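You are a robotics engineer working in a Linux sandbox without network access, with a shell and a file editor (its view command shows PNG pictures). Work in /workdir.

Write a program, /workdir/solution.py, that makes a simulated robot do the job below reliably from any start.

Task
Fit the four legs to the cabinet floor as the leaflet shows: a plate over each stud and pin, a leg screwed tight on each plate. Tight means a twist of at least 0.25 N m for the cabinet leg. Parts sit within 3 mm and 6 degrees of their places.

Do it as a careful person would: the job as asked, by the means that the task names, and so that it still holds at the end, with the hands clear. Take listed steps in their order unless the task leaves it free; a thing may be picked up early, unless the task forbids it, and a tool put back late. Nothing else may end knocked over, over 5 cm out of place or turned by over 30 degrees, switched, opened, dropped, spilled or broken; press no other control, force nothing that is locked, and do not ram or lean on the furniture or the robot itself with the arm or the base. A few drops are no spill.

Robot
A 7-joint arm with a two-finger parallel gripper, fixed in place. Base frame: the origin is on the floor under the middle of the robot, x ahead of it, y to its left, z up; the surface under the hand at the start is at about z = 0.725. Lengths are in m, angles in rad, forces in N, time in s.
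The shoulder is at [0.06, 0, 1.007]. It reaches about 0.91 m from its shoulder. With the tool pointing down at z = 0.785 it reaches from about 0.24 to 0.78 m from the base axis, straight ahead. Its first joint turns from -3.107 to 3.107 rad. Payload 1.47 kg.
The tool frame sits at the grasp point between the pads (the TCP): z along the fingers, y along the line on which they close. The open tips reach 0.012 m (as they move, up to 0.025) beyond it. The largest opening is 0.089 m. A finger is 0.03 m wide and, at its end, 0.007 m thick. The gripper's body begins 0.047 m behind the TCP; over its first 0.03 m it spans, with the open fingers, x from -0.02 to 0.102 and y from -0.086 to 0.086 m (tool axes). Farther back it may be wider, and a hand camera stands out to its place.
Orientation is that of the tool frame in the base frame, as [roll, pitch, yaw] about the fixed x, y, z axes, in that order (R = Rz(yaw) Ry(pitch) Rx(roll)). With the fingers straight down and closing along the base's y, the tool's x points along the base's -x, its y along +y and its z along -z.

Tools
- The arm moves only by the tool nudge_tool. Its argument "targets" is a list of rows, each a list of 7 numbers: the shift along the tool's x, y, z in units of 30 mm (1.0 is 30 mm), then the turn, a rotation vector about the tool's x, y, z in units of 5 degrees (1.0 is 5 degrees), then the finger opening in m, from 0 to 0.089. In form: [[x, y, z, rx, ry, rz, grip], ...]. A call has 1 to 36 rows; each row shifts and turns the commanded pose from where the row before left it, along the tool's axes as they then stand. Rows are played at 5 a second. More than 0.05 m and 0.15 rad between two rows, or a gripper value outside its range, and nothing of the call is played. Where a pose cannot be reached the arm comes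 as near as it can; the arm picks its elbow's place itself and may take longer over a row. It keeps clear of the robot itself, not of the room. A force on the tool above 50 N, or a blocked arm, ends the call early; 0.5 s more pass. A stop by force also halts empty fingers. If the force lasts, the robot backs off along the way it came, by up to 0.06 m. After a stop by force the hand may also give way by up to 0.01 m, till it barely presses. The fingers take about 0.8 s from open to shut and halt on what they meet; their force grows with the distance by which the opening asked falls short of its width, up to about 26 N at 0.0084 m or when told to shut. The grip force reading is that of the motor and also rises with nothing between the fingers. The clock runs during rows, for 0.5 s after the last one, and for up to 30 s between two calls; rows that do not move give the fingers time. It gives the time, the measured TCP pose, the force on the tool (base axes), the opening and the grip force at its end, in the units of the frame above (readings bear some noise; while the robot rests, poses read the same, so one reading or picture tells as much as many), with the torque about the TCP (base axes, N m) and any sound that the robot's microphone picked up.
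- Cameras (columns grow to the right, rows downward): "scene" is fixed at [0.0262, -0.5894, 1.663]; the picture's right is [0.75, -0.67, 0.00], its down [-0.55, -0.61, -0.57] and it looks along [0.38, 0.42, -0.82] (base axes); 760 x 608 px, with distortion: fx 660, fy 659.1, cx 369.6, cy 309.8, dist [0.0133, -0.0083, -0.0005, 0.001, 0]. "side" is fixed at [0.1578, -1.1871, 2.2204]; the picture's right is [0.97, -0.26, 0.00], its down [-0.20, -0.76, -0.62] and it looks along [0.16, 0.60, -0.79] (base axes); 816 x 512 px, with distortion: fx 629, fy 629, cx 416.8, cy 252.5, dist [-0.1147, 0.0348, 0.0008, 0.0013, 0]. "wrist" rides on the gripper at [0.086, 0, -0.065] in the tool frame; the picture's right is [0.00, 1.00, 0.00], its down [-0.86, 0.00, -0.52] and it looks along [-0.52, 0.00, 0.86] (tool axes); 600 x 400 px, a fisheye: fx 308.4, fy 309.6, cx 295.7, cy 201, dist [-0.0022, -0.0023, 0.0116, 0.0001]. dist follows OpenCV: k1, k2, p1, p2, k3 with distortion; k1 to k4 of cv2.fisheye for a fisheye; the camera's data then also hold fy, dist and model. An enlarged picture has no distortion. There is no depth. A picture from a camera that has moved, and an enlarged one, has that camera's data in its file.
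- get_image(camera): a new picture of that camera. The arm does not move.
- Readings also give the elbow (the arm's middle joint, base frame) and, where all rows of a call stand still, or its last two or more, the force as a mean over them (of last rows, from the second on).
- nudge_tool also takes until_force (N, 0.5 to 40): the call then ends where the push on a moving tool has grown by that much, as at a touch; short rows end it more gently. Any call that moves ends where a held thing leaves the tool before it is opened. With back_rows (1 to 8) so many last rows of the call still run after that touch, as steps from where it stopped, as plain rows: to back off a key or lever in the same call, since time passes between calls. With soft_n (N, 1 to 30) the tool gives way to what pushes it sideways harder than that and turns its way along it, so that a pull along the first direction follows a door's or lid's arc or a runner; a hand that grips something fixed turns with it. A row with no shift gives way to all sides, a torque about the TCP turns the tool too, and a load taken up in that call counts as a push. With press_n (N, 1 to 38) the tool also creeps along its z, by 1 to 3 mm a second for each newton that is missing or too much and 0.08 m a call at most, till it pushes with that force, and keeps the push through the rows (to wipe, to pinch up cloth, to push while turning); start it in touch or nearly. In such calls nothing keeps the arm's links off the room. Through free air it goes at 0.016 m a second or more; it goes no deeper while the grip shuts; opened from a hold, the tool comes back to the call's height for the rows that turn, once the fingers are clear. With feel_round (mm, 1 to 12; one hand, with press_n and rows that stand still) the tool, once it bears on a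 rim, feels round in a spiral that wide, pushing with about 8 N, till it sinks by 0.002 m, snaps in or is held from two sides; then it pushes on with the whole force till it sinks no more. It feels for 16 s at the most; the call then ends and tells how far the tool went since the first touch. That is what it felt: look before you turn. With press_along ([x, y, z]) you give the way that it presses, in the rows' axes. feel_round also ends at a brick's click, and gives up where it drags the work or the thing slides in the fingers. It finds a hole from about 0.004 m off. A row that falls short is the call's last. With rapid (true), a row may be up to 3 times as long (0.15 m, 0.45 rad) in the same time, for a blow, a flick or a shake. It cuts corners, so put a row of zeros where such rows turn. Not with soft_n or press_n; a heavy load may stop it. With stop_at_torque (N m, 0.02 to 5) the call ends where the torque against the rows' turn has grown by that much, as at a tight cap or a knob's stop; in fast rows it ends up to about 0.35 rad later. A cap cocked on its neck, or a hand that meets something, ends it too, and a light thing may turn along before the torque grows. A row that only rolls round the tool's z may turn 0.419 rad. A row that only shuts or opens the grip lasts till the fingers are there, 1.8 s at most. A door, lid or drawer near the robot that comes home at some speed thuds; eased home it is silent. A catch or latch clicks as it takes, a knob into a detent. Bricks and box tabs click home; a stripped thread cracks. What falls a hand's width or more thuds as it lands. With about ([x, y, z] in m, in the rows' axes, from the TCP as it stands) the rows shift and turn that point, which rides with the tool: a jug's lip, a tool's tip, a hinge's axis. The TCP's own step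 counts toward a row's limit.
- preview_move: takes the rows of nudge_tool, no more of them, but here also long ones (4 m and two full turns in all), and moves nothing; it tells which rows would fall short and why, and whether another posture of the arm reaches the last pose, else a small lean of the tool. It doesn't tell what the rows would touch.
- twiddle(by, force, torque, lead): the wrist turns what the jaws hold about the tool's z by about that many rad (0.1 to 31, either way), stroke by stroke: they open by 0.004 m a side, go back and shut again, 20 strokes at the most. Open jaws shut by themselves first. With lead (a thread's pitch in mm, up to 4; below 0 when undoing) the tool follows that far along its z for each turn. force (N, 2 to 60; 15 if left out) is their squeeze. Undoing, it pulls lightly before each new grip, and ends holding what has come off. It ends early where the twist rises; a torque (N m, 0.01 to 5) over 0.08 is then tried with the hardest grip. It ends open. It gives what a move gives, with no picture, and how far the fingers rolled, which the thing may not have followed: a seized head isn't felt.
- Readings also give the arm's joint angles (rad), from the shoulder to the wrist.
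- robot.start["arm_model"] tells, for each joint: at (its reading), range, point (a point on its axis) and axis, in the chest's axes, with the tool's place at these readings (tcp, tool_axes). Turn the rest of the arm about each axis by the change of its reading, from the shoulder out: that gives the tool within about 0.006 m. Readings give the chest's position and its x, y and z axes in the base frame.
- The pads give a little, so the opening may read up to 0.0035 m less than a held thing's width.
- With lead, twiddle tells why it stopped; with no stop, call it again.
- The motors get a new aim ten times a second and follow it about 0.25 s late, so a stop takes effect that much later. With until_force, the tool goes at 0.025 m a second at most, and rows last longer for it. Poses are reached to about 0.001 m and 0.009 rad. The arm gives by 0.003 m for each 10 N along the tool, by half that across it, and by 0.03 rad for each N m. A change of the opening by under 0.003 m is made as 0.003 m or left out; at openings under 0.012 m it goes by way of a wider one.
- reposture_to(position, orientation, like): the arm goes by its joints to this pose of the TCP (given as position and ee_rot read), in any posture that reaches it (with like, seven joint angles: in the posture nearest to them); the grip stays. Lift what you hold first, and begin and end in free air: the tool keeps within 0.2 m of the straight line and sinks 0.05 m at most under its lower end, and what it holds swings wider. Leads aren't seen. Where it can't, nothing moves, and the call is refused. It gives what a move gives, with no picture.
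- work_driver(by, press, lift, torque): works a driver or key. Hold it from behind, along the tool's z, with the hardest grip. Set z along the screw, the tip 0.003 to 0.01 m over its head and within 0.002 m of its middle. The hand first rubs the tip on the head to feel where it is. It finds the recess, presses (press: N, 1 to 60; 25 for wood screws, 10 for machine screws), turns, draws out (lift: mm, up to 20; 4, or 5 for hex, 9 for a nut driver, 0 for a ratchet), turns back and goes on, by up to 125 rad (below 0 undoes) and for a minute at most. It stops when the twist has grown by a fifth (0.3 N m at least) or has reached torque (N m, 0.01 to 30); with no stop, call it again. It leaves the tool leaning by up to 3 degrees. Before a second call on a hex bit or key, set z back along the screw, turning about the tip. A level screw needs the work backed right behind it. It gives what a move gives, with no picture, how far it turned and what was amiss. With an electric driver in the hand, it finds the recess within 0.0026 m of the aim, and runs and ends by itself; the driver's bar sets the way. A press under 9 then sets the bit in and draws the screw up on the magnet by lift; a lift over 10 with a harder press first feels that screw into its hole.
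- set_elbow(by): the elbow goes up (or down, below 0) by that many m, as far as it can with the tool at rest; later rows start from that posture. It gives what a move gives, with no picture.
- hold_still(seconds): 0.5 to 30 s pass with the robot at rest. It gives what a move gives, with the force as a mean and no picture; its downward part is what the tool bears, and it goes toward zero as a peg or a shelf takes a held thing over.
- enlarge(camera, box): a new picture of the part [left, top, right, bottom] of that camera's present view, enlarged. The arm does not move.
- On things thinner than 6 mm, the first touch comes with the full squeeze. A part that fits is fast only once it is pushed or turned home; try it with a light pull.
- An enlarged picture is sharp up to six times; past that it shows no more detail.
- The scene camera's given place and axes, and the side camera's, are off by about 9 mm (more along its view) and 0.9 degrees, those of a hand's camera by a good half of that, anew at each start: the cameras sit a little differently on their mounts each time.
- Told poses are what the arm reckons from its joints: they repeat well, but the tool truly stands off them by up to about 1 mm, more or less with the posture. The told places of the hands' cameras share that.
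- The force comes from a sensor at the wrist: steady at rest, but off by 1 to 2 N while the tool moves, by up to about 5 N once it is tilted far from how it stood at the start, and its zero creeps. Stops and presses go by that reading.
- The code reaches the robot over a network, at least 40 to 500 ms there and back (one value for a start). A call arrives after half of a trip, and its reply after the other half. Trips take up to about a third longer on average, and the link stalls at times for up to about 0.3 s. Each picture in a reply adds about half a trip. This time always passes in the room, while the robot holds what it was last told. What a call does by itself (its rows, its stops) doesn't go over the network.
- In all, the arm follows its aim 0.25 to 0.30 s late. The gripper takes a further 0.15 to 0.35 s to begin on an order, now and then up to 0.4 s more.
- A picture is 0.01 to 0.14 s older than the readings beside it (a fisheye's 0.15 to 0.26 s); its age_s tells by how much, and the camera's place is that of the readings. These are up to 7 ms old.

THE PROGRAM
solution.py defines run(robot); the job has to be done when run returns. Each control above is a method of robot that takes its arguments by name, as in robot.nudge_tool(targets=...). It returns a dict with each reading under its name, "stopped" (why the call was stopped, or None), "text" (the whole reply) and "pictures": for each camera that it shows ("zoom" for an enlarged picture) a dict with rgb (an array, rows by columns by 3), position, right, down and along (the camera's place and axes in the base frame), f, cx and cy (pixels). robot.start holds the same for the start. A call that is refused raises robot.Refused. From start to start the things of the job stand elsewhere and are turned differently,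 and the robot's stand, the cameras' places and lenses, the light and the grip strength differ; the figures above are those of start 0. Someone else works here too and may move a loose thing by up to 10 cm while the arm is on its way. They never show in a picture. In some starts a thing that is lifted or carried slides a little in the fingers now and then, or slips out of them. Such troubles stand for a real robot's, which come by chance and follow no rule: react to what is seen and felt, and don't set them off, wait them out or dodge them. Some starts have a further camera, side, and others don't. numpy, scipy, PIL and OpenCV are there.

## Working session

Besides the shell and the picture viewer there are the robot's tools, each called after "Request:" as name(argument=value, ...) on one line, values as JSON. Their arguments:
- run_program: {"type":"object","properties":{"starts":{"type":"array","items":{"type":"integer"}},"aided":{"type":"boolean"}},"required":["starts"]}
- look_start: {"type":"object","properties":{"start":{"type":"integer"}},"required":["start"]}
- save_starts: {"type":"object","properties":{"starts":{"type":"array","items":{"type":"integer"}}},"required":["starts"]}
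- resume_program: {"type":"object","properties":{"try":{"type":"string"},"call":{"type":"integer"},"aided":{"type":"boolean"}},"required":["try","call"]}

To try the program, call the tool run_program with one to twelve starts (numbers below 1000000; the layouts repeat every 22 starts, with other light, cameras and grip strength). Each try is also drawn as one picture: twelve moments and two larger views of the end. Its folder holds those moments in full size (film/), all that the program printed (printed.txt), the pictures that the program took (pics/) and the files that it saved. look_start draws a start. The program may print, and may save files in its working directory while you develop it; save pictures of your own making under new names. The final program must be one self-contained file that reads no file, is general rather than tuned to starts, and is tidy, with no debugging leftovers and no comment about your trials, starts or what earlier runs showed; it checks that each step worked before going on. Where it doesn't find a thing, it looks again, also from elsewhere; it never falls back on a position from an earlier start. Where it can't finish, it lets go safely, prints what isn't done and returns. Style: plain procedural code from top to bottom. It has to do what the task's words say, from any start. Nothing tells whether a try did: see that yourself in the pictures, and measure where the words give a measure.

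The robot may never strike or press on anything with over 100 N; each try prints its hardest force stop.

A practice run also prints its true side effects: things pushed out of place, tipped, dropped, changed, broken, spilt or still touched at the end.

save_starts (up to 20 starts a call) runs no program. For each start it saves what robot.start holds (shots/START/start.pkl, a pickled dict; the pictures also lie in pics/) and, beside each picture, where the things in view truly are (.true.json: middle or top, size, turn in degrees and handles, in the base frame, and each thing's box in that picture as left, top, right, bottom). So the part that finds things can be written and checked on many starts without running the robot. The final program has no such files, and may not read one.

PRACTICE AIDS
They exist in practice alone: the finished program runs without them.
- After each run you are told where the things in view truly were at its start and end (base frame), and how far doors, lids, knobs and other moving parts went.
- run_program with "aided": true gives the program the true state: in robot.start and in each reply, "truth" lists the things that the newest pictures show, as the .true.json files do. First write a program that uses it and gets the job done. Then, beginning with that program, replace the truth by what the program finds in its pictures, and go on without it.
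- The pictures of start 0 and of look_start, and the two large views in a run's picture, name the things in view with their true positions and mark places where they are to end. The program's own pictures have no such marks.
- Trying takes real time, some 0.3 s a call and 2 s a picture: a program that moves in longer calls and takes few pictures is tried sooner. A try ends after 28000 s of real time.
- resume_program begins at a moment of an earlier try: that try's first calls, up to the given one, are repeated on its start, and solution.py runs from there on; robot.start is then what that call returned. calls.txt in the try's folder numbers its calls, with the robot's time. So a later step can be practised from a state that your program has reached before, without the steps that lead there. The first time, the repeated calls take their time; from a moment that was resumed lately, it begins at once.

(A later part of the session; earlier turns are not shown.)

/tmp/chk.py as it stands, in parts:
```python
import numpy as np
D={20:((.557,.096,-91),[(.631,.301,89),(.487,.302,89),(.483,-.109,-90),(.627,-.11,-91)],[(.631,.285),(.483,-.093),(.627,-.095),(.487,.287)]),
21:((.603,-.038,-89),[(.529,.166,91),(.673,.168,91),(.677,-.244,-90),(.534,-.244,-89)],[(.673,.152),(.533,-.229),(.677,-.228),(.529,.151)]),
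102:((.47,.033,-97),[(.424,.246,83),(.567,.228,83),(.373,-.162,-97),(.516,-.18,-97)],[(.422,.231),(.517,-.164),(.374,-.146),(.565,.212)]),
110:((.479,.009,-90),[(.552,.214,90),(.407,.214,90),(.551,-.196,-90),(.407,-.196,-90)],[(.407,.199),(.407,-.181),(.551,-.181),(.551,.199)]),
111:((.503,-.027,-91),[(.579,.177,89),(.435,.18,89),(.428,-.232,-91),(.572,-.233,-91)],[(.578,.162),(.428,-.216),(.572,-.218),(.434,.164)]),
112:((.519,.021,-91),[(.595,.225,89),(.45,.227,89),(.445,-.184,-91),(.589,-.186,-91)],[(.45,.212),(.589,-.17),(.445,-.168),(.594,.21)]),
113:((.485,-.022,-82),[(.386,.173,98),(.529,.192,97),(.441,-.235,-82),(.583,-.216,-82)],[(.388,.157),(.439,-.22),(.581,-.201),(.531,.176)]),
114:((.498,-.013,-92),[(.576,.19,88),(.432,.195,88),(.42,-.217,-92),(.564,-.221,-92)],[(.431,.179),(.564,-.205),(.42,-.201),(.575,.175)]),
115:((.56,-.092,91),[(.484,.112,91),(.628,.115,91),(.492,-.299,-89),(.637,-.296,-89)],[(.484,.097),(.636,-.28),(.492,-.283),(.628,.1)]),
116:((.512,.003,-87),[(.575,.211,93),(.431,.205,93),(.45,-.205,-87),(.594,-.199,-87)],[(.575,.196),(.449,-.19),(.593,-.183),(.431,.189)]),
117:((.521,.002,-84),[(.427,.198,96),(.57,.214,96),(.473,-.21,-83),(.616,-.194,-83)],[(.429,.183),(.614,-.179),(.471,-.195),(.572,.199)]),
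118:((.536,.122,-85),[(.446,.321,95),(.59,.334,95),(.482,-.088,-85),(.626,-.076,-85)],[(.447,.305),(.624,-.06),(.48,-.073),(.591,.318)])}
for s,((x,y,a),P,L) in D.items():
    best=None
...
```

Request:
run_program(starts=[119,120,121,122,123,125,126,127,128,129,130,131])

```text
start 119: the program ran to its end; ended at 1254 s after 345 calls; force stops 0; side effects: none; picture: runs/025_start119/film.png
truly, at the start (base frame, m): cabinet floor panel middle [0.45, 0.044, 0.747], turned -90.0 degrees; leg plate middle [0.656, 0.394, 0.731], turned 117.0 degrees; leg plate middle [0.637, 0.243, 0.731], turned -106.0 degrees; leg plate middle [0.526, -0.304, 0.731], turned -24.0 degrees; leg plate middle [0.642, -0.313, 0.731], turned 72.0 degrees; cabinet leg middle [0.508, 0.38, 0.749], turned 50.0 degrees; cabinet leg middle [0.425, -0.473, 0.749], turned 145.0 degrees; cabinet leg middle [0.364, -0.292, 0.749], turned 98.0 degrees; cabinet leg middle [0.502, 0.549, 0.749], turned 75.0 degrees
truly, at the end (base frame, m): cabinet floor panel middle [0.448, 0.044, 0.747], turned -90.0 degrees; leg plate middle [0.375, 0.25, 0.749], turned 90.0 degrees; leg plate middle [0.519, 0.251, 0.749], turned 90.0 degrees; leg plate middle [0.521, -0.161, 0.749], turned -90.0 degrees; leg plate middle [0.377, -0.161, 0.749], turned -90.0 degrees; cabinet leg middle [0.519, 0.235, 0.805], turned 109.0 degrees; cabinet leg middle [0.52, -0.145, 0.805], turned -170.0 degrees; cabinet leg middle [0.376, -0.146, 0.805], turned -74.0 degrees; cabinet leg middle [0.375, 0.234, 0.805], turned 55.0 degrees; leaflet middle [0.82, 0.017, 0.858], turned -85.0 degrees
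A plate is fitted at corner 2.
A plate is fitted at corner 3.
Trouble: a plate slipped out of the fingers.
A plate is fitted at corner 4.
A plate is fitted at corner 1.
A leg is fitted at corner 4.
A leg is fitted at corner 2.
Trouble: a leg slipped out of the fingers.
A leg is fitted at corner 1.
A leg is fitted at corner 3.
All four legs are fitted and tight.

start 120: the program ran to its end; ended at 1028 s after 311 calls; force stops 0; side effects: none; picture: runs/025_start120/film.png
truly, at the start (base frame, m): cabinet floor panel middle [0.448, -0.038, 0.747], turned -93.0 degrees; leg plate middle [0.654, 0.25, 0.731], turned 176.0 degrees; leg plate middle [0.34, 0.282, 0.731], turned 163.0 degrees; leg plate middle [0.354, -0.351, 0.731], turned -165.0 degrees; leg plate middle [0.473, -0.384, 0.731], turned 9.0 degrees; cabinet leg middle [0.553, 0.331, 0.749], turned 65.0 degrees; cabinet leg middle [0.357, -0.532, 0.749], turned -98.0 degrees; cabinet leg middle [0.602, -0.474, 0.749], turned -127.0 degrees; cabinet leg middle [0.718, 0.41, 0.749], turned 175.0 degrees; leaflet middle [0.725, -0.083, 0.858], turned -93.0 degrees
truly, at the end (base frame, m): cabinet floor panel middle [0.447, -0.037, 0.747], turned -93.0 degrees; leg plate middle [0.529, 0.165, 0.749], turned 87.0 degrees; leg plate middle [0.385, 0.172, 0.749], turned 87.0 degrees; leg plate middle [0.365, -0.239, 0.749], turned -92.0 degrees; leg plate middle [0.509, -0.245, 0.749], turned -93.0 degrees; cabinet leg middle [0.528, 0.149, 0.805], turned -94.0 degrees; cabinet leg middle [0.366, -0.223, 0.805], turned -131.0 degrees; cabinet leg middle [0.51, -0.23, 0.805], turned 85.0 degrees; cabinet leg middle [0.384, 0.156, 0.805], turned -114.0 degrees
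A plate is fitted at corner 4.
A plate is fitted at corner 1.
A plate is fitted at corner 3.
A plate is fitted at corner 2.
A leg is fitted at corner 2.
A leg is fitted at corner 3.
A leg is fitted at corner 4.
A leg is fitted at corner 1.
All four legs are fitted and tight.

start 121: the program ran to its end; ended at 1098 s after 335 calls; force stops 0; side effects: none; picture: runs/025_start121/film.png
truly, at the start (base frame, m): cabinet floor panel middle [0.462, 0.054, 0.747], turned -66.0 degrees; leg plate middle [0.632, 0.417, 0.731], turned -119.0 degrees; leg plate middle [0.344, 0.423, 0.731], turned -64.0 degrees; leg plate middle [0.363, -0.307, 0.731], turned 144.0 degrees; leg plate middle [0.501, -0.378, 0.731], turned 149.0 degrees; cabinet leg middle [0.516, 0.535, 0.749], turned -170.0 degrees; cabinet leg middle [0.519, -0.516, 0.749], turned -170.0 degrees; cabinet leg middle [0.666, -0.393, 0.749], turned 42.0 degrees; cabinet leg middle [0.489, 0.402, 0.749], turned -111.0 degrees
truly, at the end (base frame, m): cabinet floor panel middle [0.463, 0.054, 0.747], turned -66.0 degrees; leg plate middle [0.314, 0.212, 0.749], turned 114.0 degrees; leg plate middle [0.446, 0.27, 0.749], turned 114.0 degrees; leg plate middle [0.48, -0.163, 0.749], turned -66.0 degrees; leg plate middle [0.611, -0.106, 0.749], turned -66.0 degrees; cabinet leg middle [0.32, 0.198, 0.805], turned -22.0 degrees; cabinet leg middle [0.605, -0.091, 0.805], turned -118.0 degrees; cabinet leg middle [0.474, -0.149, 0.805], turned 70.0 degrees; cabinet leg middle [0.452, 0.256, 0.805], turned -71.0 degrees; leaflet middle [0.795, -0.078, 0.858], turned -93.0 degrees
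A plate is fitted at corner 2.
A plate is fitted at corner 4.
A plate is fitted at corner 3.
A plate is fitted at corner 1.
A leg is fitted at corner 2.
A leg is fitted at corner 1.
A leg is fitted at corner 4.
A leg is fitted at corner 3.
All four legs are fitted and tight.

start 122: the program ran to its end; ended at 1183 s after 346 calls; force stops 0; side effects: none; picture: runs/025_start122/film.png
truly, at the start (base frame, m): cabinet floor panel middle [0.642, -0.066, 0.747], turned 91.0 degrees; leg plate middle [0.603, 0.264, 0.731], turned 38.0 degrees; leg plate middle [0.487, 0.259, 0.731], turned -172.0 degrees; leg plate middle [0.689, -0.56, 0.731], turned 174.0 degrees; leg plate middle [0.639, -0.399, 0.731], turned 29.0 degrees; cabinet leg middle [0.519, 0.378, 0.749], turned 17.0 degrees; cabinet leg middle [0.509, -0.408, 0.749], turned 136.0 degrees; cabinet leg middle [0.516, -0.532, 0.749], turned -24.0 degrees; cabinet leg middle [0.672, 0.377, 0.749], turned -38.0 degrees
truly, at the end (base frame, m): cabinet floor panel middle [0.641, -0.067, 0.747], turned 91.0 degrees; leg plate middle [0.565, 0.137, 0.749], turned 91.0 degrees; leg plate middle [0.709, 0.14, 0.749], turned 91.0 degrees; leg plate middle [0.717, -0.271, 0.749], turned -88.0 degrees; leg plate middle [0.573, -0.274, 0.749], turned -89.0 degrees; cabinet leg middle [0.565, 0.122, 0.805], turned -54.0 degrees; cabinet leg middle [0.573, -0.258, 0.805], turned 26.0 degrees; cabinet leg middle [0.717, -0.256, 0.805], turned -144.0 degrees; cabinet leg middle [0.709, 0.124, 0.805], turned -88.0 degrees; leaflet middle [0.901, 0.002, 0.858], turned -92.0 degrees
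Trouble: a plate slipped out of the fingers.
A plate is fitted at corner 1.
A plate is fitted at corner 4.
Trouble: the fingers missed the plate.
A plate is fitted at corner 2.
A plate is fitted at corner 3.
A leg is fitted at corner 4.
A leg is fitted at corner 2.
A leg is fitted at corner 1.
A leg is fitted at corner 3.
All four legs are fitted and tight.

start 123: the program ran to its end; ended at 1153 s after 399 calls; force stops 0; side effects: none; picture: runs/025_start123/film.png
truly, at the start (base frame, m): cabinet floor panel middle [0.497, 0.088, 0.747], turned 94.0 degrees; leg plate middle [0.586, 0.405, 0.731], turned -61.0 degrees; leg plate middle [0.436, 0.569, 0.731], turned -23.0 degrees; leg plate middle [0.339, -0.242, 0.731], turned 12.0 degrees; leg plate middle [0.52, -0.252, 0.731], turned 25.0 degrees; cabinet leg middle [0.619, 0.603, 0.749], turned 146.0 degrees; cabinet leg middle [0.393, -0.405, 0.749], turned 131.0 degrees; cabinet leg middle [0.692, -0.303, 0.749], turned -117.0 degrees; cabinet leg middle [0.368, 0.466, 0.749], turned -16.0 degrees; leaflet middle [0.776, 0.021, 0.858], turned -95.0 degrees
truly, at the end (base frame, m): cabinet floor panel middle [0.497, 0.088, 0.747], turned 94.0 degrees; leg plate middle [0.554, 0.298, 0.749], turned 94.0 degrees; leg plate middle [0.411, 0.288, 0.749], turned 94.0 degrees; leg plate middle [0.439, -0.123, 0.749], turned -86.0 degrees; leg plate middle [0.583, -0.113, 0.749], turned -86.0 degrees; cabinet leg middle [0.556, 0.282, 0.805], turned 77.0 degrees; cabinet leg middle [0.438, -0.107, 0.805], turned 130.0 degrees; cabinet leg middle [0.582, -0.097, 0.805], turned -108.0 degrees; cabinet leg middle [0.412, 0.272, 0.805], turned -19.0 degrees; leaflet middle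 [0.776, 0.021, 0.858], turned -95.0 degrees
A plate is fitted at corner 2.
A plate is fitted at corner 4.
A plate is fitted at corner 3.
A plate is fitted at corner 1.
A leg is fitted at corner 1.
A leg is fitted at corner 3.
Trouble: a leg slipped out of the fingers.
A leg is fitted at corner 4.
A leg is fitted at corner 2.
All four legs are fitted and tight.

start 125: the program ran to its end; ended at 1209 s after 366 calls; force stops 0; side effects: none; picture: runs/025_start125/film.png
truly, at the start (base frame, m): cabinet floor panel middle [0.471, 0.205, 0.747], turned -88.0 degrees; leg plate middle [0.612, 0.591, 0.731], turned 144.0 degrees; leg plate middle [0.313, 0.526, 0.731], turned -67.0 degrees; leg plate middle [0.435, -0.084, 0.731], turned -179.0 degrees; leg plate middle [0.687, -0.217, 0.731], turned 60.0 degrees; cabinet leg middle [0.483, 0.688, 0.749], turned -165.0 degrees; cabinet leg middle [0.51, -0.219, 0.749], turned 56.0 degrees; cabinet leg middle [0.606, -0.109, 0.749], turned -10.0 degrees; cabinet leg middle [0.48, 0.535, 0.749], turned 20.0 degrees; leaflet middle [0.774, 0.172, 0.858], turned -86.0 degrees
truly, at the end (base frame, m): cabinet floor panel middle [0.468, 0.205, 0.747], turned -88.0 degrees; leg plate middle [0.535, 0.412, 0.749], turned 92.0 degrees; leg plate middle [0.391, 0.408, 0.749], turned 92.0 degrees; leg plate middle [0.402, -0.002, 0.749], turned -88.0 degrees; leg plate middle [0.546, 0.001, 0.749], turned -88.0 degrees; cabinet leg middle [0.391, 0.393, 0.805], turned 137.0 degrees; cabinet leg middle [0.401, 0.013, 0.805], turned -23.0 degrees; cabinet leg middle [0.545, 0.017, 0.805], turned -34.0 degrees; cabinet leg middle [0.535, 0.396, 0.805], turned 115.0 degrees
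A plate is fitted at corner 4.
Trouble: a plate slipped out of the fingers.
A plate is fitted at corner 1.
A plate is fitted at corner 2.
A plate is fitted at corner 3.
Trouble: a leg slipped out of the fingers.
A leg is fitted at corner 3.
A leg is fitted at corner 2.
A leg is fitted at corner 4.
A leg is fitted at corner 1.
All four legs are fitted and tight.

start 126: the program ran to its end; ended at 1167 s after 313 calls; force stops 0; side effects: none; picture: runs/025_start126/film.png
truly, at the start (base frame, m): cabinet floor panel middle [0.48, -0.09, 0.747], turned -90.0 degrees; leg plate middle [0.752, 0.222, 0.731], turned -45.0 degrees; leg plate middle [0.355, 0.241, 0.731], turned -165.0 degrees; leg plate middle [0.301, -0.457, 0.731], turned 105.0 degrees; leg plate middle [0.514, -0.402, 0.731], turned 131.0 degrees; cabinet leg middle [0.515, 0.2, 0.749], turned 164.0 degrees; cabinet leg middle [0.424, -0.575, 0.749], turned 40.0 degrees; cabinet leg middle [0.576, -0.572, 0.749], turned -72.0 degrees; cabinet leg middle [0.7, 0.362, 0.749], turned 107.0 degrees; leaflet middle [0.785, -0.097, 0.858], turned -82.0 degrees
truly, at the end (base frame, m): cabinet floor panel middle [0.478, -0.093, 0.747], turned -90.0 degrees; leg plate middle [0.551, 0.112, 0.749], turned 90.0 degrees; leg plate middle [0.407, 0.113, 0.749], turned 90.0 degrees; leg plate middle [0.406, -0.298, 0.749], turned -90.0 degrees; leg plate middle [0.55, -0.298, 0.749], turned -90.0 degrees; cabinet leg middle [0.55, 0.097, 0.805], turned -27.0 degrees; cabinet leg middle [0.406, -0.283, 0.805], turned -149.0 degrees; cabinet leg middle [0.55, -0.283, 0.805], turned -147.0 degrees; cabinet leg middle [0.406, 0.097, 0.805], turned -80.0 degrees
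Trouble: the fingers missed the plate.
A plate is fitted at corner 1.
A plate is fitted at corner 3.
A plate is fitted at corner 4.
A plate is fitted at corner 2.
A leg is fitted at corner 2.
A leg is fitted at corner 3.
A leg is fitted at corner 4.
A leg is fitted at corner 1.
All four legs are fitted and tight.

start 127: the program ran to its end; ended at 1267 s after 389 calls; force stops 0; side effects: none; picture: runs/025_start127/film.png
truly, at the start (base frame, m): cabinet floor panel middle [0.548, 0.025, 0.747], turned -86.0 degrees; leg plate middle [0.55, 0.322, 0.731], turned -169.0 degrees; leg plate middle [0.416, 0.333, 0.731], turned 162.0 degrees; leg plate middle [0.868, -0.146, 0.731], turned 2.0 degrees; leg plate middle [0.528, -0.436, 0.731], turned 39.0 degrees; cabinet leg middle [0.46, 0.503, 0.749], turned -42.0 degrees; cabinet leg middle [0.758, -0.418, 0.749], turned -143.0 degrees; cabinet leg middle [0.641, -0.286, 0.749], turned -29.0 degrees; cabinet leg middle [0.596, 0.471, 0.749], turned -30.0 degrees
truly, at the end (base frame, m): cabinet floor panel middle [0.546, 0.025, 0.747], turned -86.0 degrees; leg plate middle [0.606, 0.235, 0.749], turned 94.0 degrees; leg plate middle [0.462, 0.226, 0.749], turned 93.0 degrees; leg plate middle [0.631, -0.176, 0.749], turned -86.0 degrees; leg plate middle [0.487, -0.185, 0.749], turned -86.0 degrees; cabinet leg middle [0.463, 0.21, 0.805], turned -54.0 degrees; cabinet leg middle [0.486, -0.169, 0.805], turned -79.0 degrees; cabinet leg middle [0.63, -0.16, 0.805], turned 31.0 degrees; cabinet leg middle [0.606, 0.219, 0.805], turned -103.0 degrees
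Trouble: the fingers missed the plate.
A plate is fitted at corner 1.
Trouble: a plate slipped out of the fingers.
A plate is fitted at corner 2.
Trouble: a plate slipped out of the fingers.
Trouble: a plate slipped out of the fingers.
A plate is fitted at corner 3.
A plate is fitted at corner 4.
A leg is fitted at corner 3.
A leg is fitted at corner 2.
A leg is fitted at corner 4.
A leg is fitted at corner 1.
All four legs are fitted and tight.

start 128: the program ran to its end; ended at 1418 s after 440 calls; force stops 0; side effects: none; picture: runs/025_start128/film.png
truly, at the start (base frame, m): cabinet floor panel middle [0.516, 0.122, 0.747], turned -89.0 degrees; leg plate middle [0.716, 0.462, 0.731], turned -10.0 degrees; leg plate middle [0.555, 0.431, 0.731], turned 82.0 degrees; leg plate middle [0.351, -0.234, 0.731], turned 46.0 degrees; leg plate middle [0.739, -0.183, 0.731], turned -67.0 degrees; cabinet leg middle [0.425, 0.536, 0.749], turned 84.0 degrees; cabinet leg middle [0.474, -0.388, 0.749], turned -10.0 degrees; cabinet leg middle [0.467, -0.243, 0.749], turned -50.0 degrees; cabinet leg middle [0.56, 0.612, 0.749], turned 76.0 degrees; leaflet middle [0.799, 0.17, 0.858], turned -90.0 degrees
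truly, at the end (base frame, m): cabinet floor panel middle [0.513, 0.121, 0.747], turned -89.0 degrees; leg plate middle [0.439, 0.326, 0.749], turned 91.0 degrees; leg plate middle [0.583, 0.327, 0.749], turned 91.0 degrees; leg plate middle [0.443, -0.085, 0.749], turned -89.0 degrees; leg plate middle [0.587, -0.083, 0.749], turned -90.0 degrees; cabinet leg middle [0.439, 0.31, 0.805], turned 108.0 degrees; cabinet leg middle [0.587, -0.068, 0.805], turned -58.0 degrees; cabinet leg middle [0.443, -0.07, 0.805], turned -12.0 degrees; cabinet leg middle [0.583, 0.312, 0.805], turned 85.0 degrees; leaflet middle [0.799, 0.17, 0.858], turned -90.0 degrees
A plate is fitted at corner 2.
A plate is fitted at corner 3.
Trouble: a plate slipped out of the fingers.
A plate is fitted at corner 4.
Trouble: a plate slipped out of the fingers.
Trouble: a plate slipped out of the fingers.
A plate is fitted at corner 1.
A leg is fitted at corner 4.
A leg is fitted at corner 1.
Trouble: a leg slipped out of the fingers.
A leg is fitted at corner 2.
Trouble: a leg slipped out of the fingers.
A leg is fitted at corner 3.
All four legs are fitted and tight.

start 129: the program ran to its end; ended at 1149 s after 300 calls; force stops 0; side effects: none; picture: runs/025_start129/film.png
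truly, at the start (base frame, m): cabinet floor panel middle [0.48, 0.06, 0.747], turned -90.0 degrees; leg plate middle [0.371, 0.526, 0.731], turned 11.0 degrees; leg plate middle [0.399, 0.368, 0.731], turned -66.0 degrees; leg plate middle [0.311, -0.263, 0.731], turned 102.0 degrees; leg plate middle [0.424, -0.292, 0.731], turned -35.0 degrees; cabinet leg middle [0.561, 0.381, 0.749], turned -23.0 degrees; cabinet leg middle [0.533, -0.419, 0.749], turned 4.0 degrees; cabinet leg middle [0.588, -0.306, 0.749], turned -140.0 degrees; cabinet leg middle [0.512, 0.495, 0.749], turned -95.0 degrees
truly, at the end (base frame, m): cabinet floor panel middle [0.479, 0.06, 0.747], turned -90.0 degrees; leg plate middle [0.551, 0.266, 0.749], turned 90.0 degrees; leg plate middle [0.408, 0.266, 0.749], turned 90.0 degrees; leg plate middle [0.55, -0.146, 0.749], turned -90.0 degrees; leg plate middle [0.406, -0.145, 0.749], turned -90.0 degrees; cabinet leg middle [0.552, 0.25, 0.805], turned -88.0 degrees; cabinet leg middle [0.406, -0.13, 0.805], turned -134.0 degrees; cabinet leg middle [0.55, -0.13, 0.805], turned 65.0 degrees; cabinet leg middle [0.408, 0.25, 0.805], turned -111.0 degrees
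A plate is fitted at corner 1.
A plate is fitted at corner 4.
A plate is fitted at corner 3.
A plate is fitted at corner 2.
A leg is fitted at corner 2.
A leg is fitted at corner 3.
A leg is fitted at corner 1.
A leg is fitted at corner 4.
All four legs are fitted and tight.

start 130: the program ran to its end; ended at 982 s after 291 calls; force stops 0; side effects: none; picture: runs/025_start130/film.png
truly, at the start (base frame, m): cabinet floor panel middle [0.558, 0.097, 0.747], turned -91.0 degrees; leg plate middle [0.75, 0.409, 0.731], turned -32.0 degrees; leg plate middle [0.362, 0.332, 0.731], turned 10.0 degrees; leg plate middle [0.362, -0.107, 0.731], turned 14.0 degrees; leg plate middle [0.677, -0.27, 0.731], turned -129.0 degrees; cabinet leg middle [0.466, 0.51, 0.749], turned 141.0 degrees; cabinet leg middle [0.345, -0.3, 0.749], turned -171.0 degrees; cabinet leg middle [0.478, -0.326, 0.749], turned -42.0 degrees; cabinet leg middle [0.354, 0.249, 0.749], turned -1.0 degrees; leaflet middle [0.827, 0.07, 0.858], turned -85.0 degrees
truly, at the end (base frame, m): cabinet floor panel middle [0.556, 0.096, 0.747], turned -91.0 degrees; leg plate middle [0.631, 0.3, 0.749], turned 89.0 degrees; leg plate middle [0.487, 0.302, 0.749], turned 89.0 degrees; leg plate middle [0.481, -0.108, 0.749], turned -91.0 degrees; leg plate middle [0.625, -0.11, 0.749], turned -91.0 degrees; cabinet leg middle [0.631, 0.285, 0.805], turned 111.0 degrees; cabinet leg middle [0.625, -0.095, 0.805], turned -12.0 degrees; cabinet leg middle [0.481, -0.093, 0.805], turned 45.0 degrees; cabinet leg middle [0.487, 0.287, 0.805], turned 45.0 degrees; leaflet middle [0.827, 0.07, 0.858], turned -85.0 degrees
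A plate is fitted at corner 4.
A plate is fitted at corner 1.
A plate is fitted at corner 2.
A plate is fitted at corner 3.
A leg is fitted at corner 1.
A leg is fitted at corner 2.
A leg is fitted at corner 4.
A leg is fitted at corner 3.
All four legs are fitted and tight.

start 131: the program ran to its end; ended at 1011 s after 287 calls; force stops 0; side effects: none; picture: runs/025_start131/film.png
truly, at the start (base frame, m): cabinet floor panel middle [0.606, -0.037, 0.747], turned -89.0 degrees; leg plate middle [0.385, 0.037, 0.731], turned -84.0 degrees; leg plate middle [0.455, 0.351, 0.731], turned 132.0 degrees; leg plate middle [0.365, -0.344, 0.731], turned -79.0 degrees; leg plate middle [0.629, -0.354, 0.731], turned -49.0 degrees; cabinet leg middle [0.634, 0.325, 0.749], turned -32.0 degrees; cabinet leg middle [0.52, -0.375, 0.749], turned 156.0 degrees; cabinet leg middle [0.551, -0.481, 0.749], turned -34.0 degrees; cabinet leg middle [0.578, 0.45, 0.749], turned -28.0 degrees
truly, at the end (base frame, m): cabinet floor panel middle [0.605, -0.038, 0.747], turned -89.0 degrees; leg plate middle [0.53, 0.166, 0.749], turned 91.0 degrees; leg plate middle [0.674, 0.168, 0.749], turned 91.0 degrees; leg plate middle [0.68, -0.243, 0.749], turned -89.0 degrees; leg plate middle [0.536, -0.245, 0.749], turned -89.0 degrees; cabinet leg middle [0.674, 0.153, 0.805], turned 110.0 degrees; cabinet leg middle [0.536, -0.23, 0.805], turned -108.0 degrees; cabinet leg middle [0.68, -0.227, 0.805], turned -132.0 degrees; cabinet leg middle [0.53, 0.15, 0.805], turned -86.0 degrees
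A plate is fitted at corner 4.
A plate is fitted at corner 1.
A plate is fitted at corner 3.
A plate is fitted at corner 2.
A leg is fitted at corner 4.
A leg is fitted at corner 2.
A leg is fitted at corner 3.
A leg is fitted at corner 1.
All four legs are fitted and tight.
```

```bash
cd /workdir; python - <<'E'
s=open('/tmp/chk.py').read(); tail=s[s.index('for s,('):]
D='''import numpy as np
D={119:((.448,.044,-90),[(.375,.25,90),(.519,.251,90),(.521,-.161,-90),(.377,-.161,-90)],[(.519,.235),(.52,-.145),(.376,-.146),(.375,.234)]),
120:((.447,-.037,-93),[(.529,.165,87),(.385,.172,87),(.365,-.239,-92),(.509,-.245,-93)],[(.528,.149),(.366,-.223),(.51,-.23),(.384,.156)]),
121:((.463,.054,-66),[(.314,.212,114),(.446,.27,114),(.48,-.163,-66),(.611,-.106,-66)],[(.32,.198),(.605,-.091),(.474,-.149),(.452,.256)]),
122:((.641,-.067,91),[(.565,.137,91),(.709,.14,91),(.717,-.271,-88),(.573,-.274,-89)],[(.565,.122),(.573,-.258),(.717,-.256),(.709,.124)]),
123:((.497,.088,94),[(.554,.298,94),(.411,.288,94),(.439,-.123,-86),(.583,-.113,-86)],[(.556,.282),(.438,-.107),(.582,-.097),(.412,.272)]),
125:((.468,.205,-88),[(.535,.412,92),(.391,.408,92),(.402,-.002,-88),(.546,.001,-88)],[(.391,.393),(.401,.013),(.545,.017),(.535,.396)]),
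126:((.478,-.093,-90),[(.551,.112,90),(.407,.113,90),(.406,-.298,-90),(.55,-.298,-90)],[(.55,.097),(.406,-.283),(.55,-.283),(.406,.097)]),
127:((.546,.025,-86),[(.606,.235,94),(.462,.226,93),(.631,-.176,-86),(.487,-.185,-86)],[(.463,.21),(.486,-.169),(.63,-.16),(.606,.219)]),
128:((.513,.121,-89),[(.439,.326,91),(.583,.327,91),(.443,-.085,-89),(.587,-.083,-90)],[(.439,.31),(.587,-.068),(.443,-.07),(.583,.312)]),
129:((.479,.06,-90),[(.551,.266,90),(.408,.266,90),(.55,-.146,-90),(.406,-.145,-90)],[(.552,.25),(.406,-.13),(.55,-.13),(.408,.25)]),
130:((.556,.096,-91),[(.631,.3,89),(.487,.302,89),(.481,-.108,-91),(.625,-.11,-91)],[(.631,.285),(.625,-.095),(.481,-.093),(.487,.287)]),
131:((.605,-.038,-89),[(.53,.166,91),(.674,.168,91),(.68,-.243,-89),(.536,-.245,-89)],[(.674,.153),(.536,-.23),(.68,-.227),(.53,.15)])}
'''
exec(D+tail)
E
cat runs/02[45]_*/printed.txt | grep -v "is fitted at" | sort | uniq -c; grep -l "slipped" runs/02[45]_*/printed.txt | wc -l; cmp solution.py runs/025_start131/solution.py && cmp solution.py runs/024_start20/solution.py && echo same
```

```text
119 worst 1.2 mm turn 0
120 worst 0.7 mm turn 1
121 worst 1.1 mm turn 0
122 worst 0.5 mm turn 1
123 worst 1.1 mm turn 0
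125 worst 0.8 mm turn 0
126 worst 0.7 mm turn 0
127 worst 0.8 mm turn 1
128 worst 0.7 mm turn 1
129 worst 0.7 mm turn 0
130 worst 0.5 mm turn 0
131 worst 0.8 mm turn 0
     24 All four legs are fitted and tight.
      2 Trouble: a leg isn't where it was.
      5 Trouble: a leg slipped out of the fingers.
     15 Trouble: a plate slipped out of the fingers.
      1 Trouble: the fingers missed the leg.
      6 Trouble: the fingers missed the plate.
10
same
```

View /workdir/runs/025_start128/film.png

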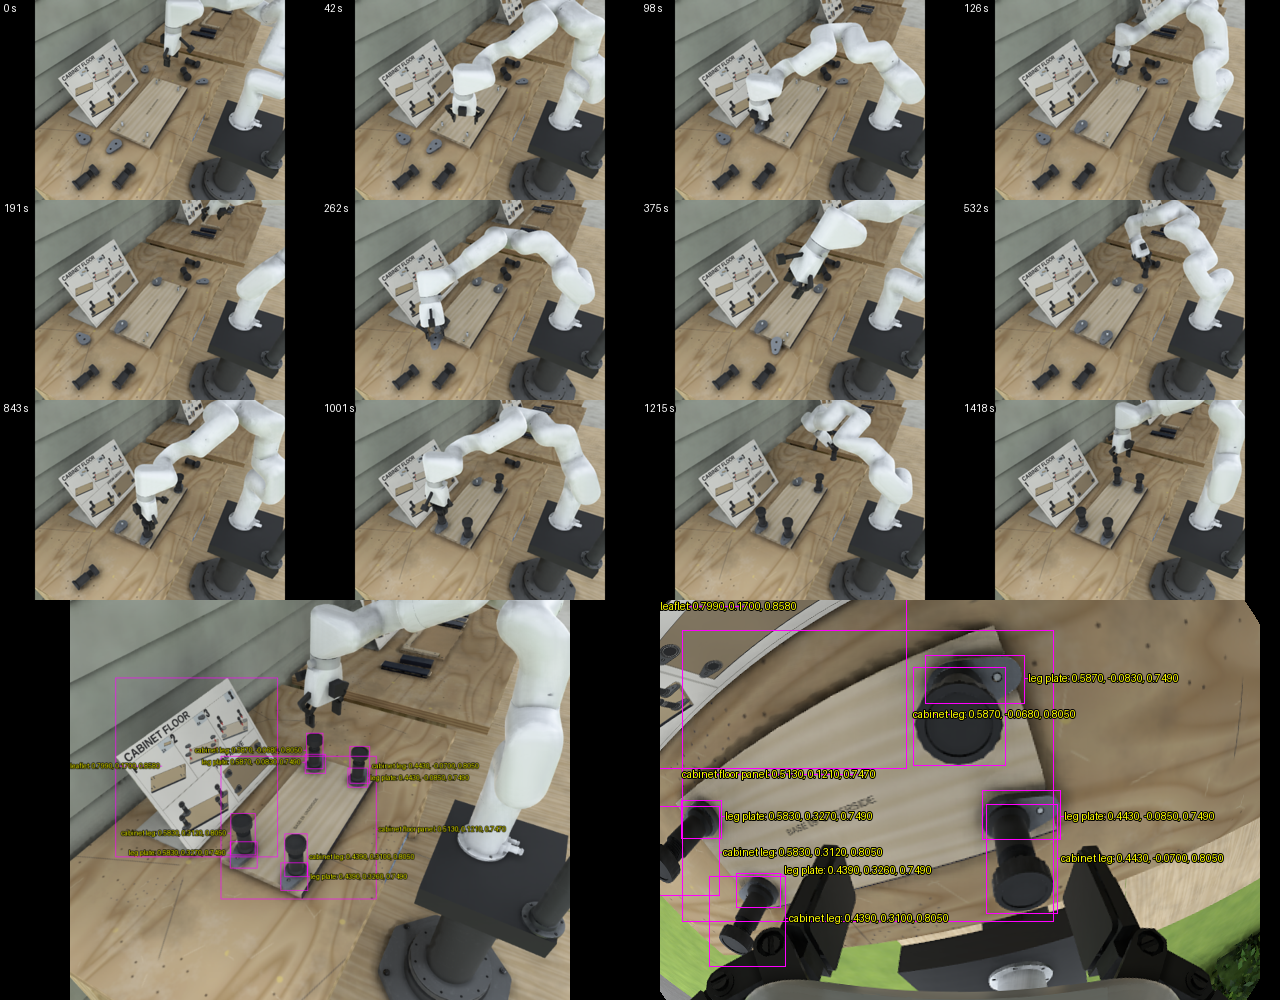

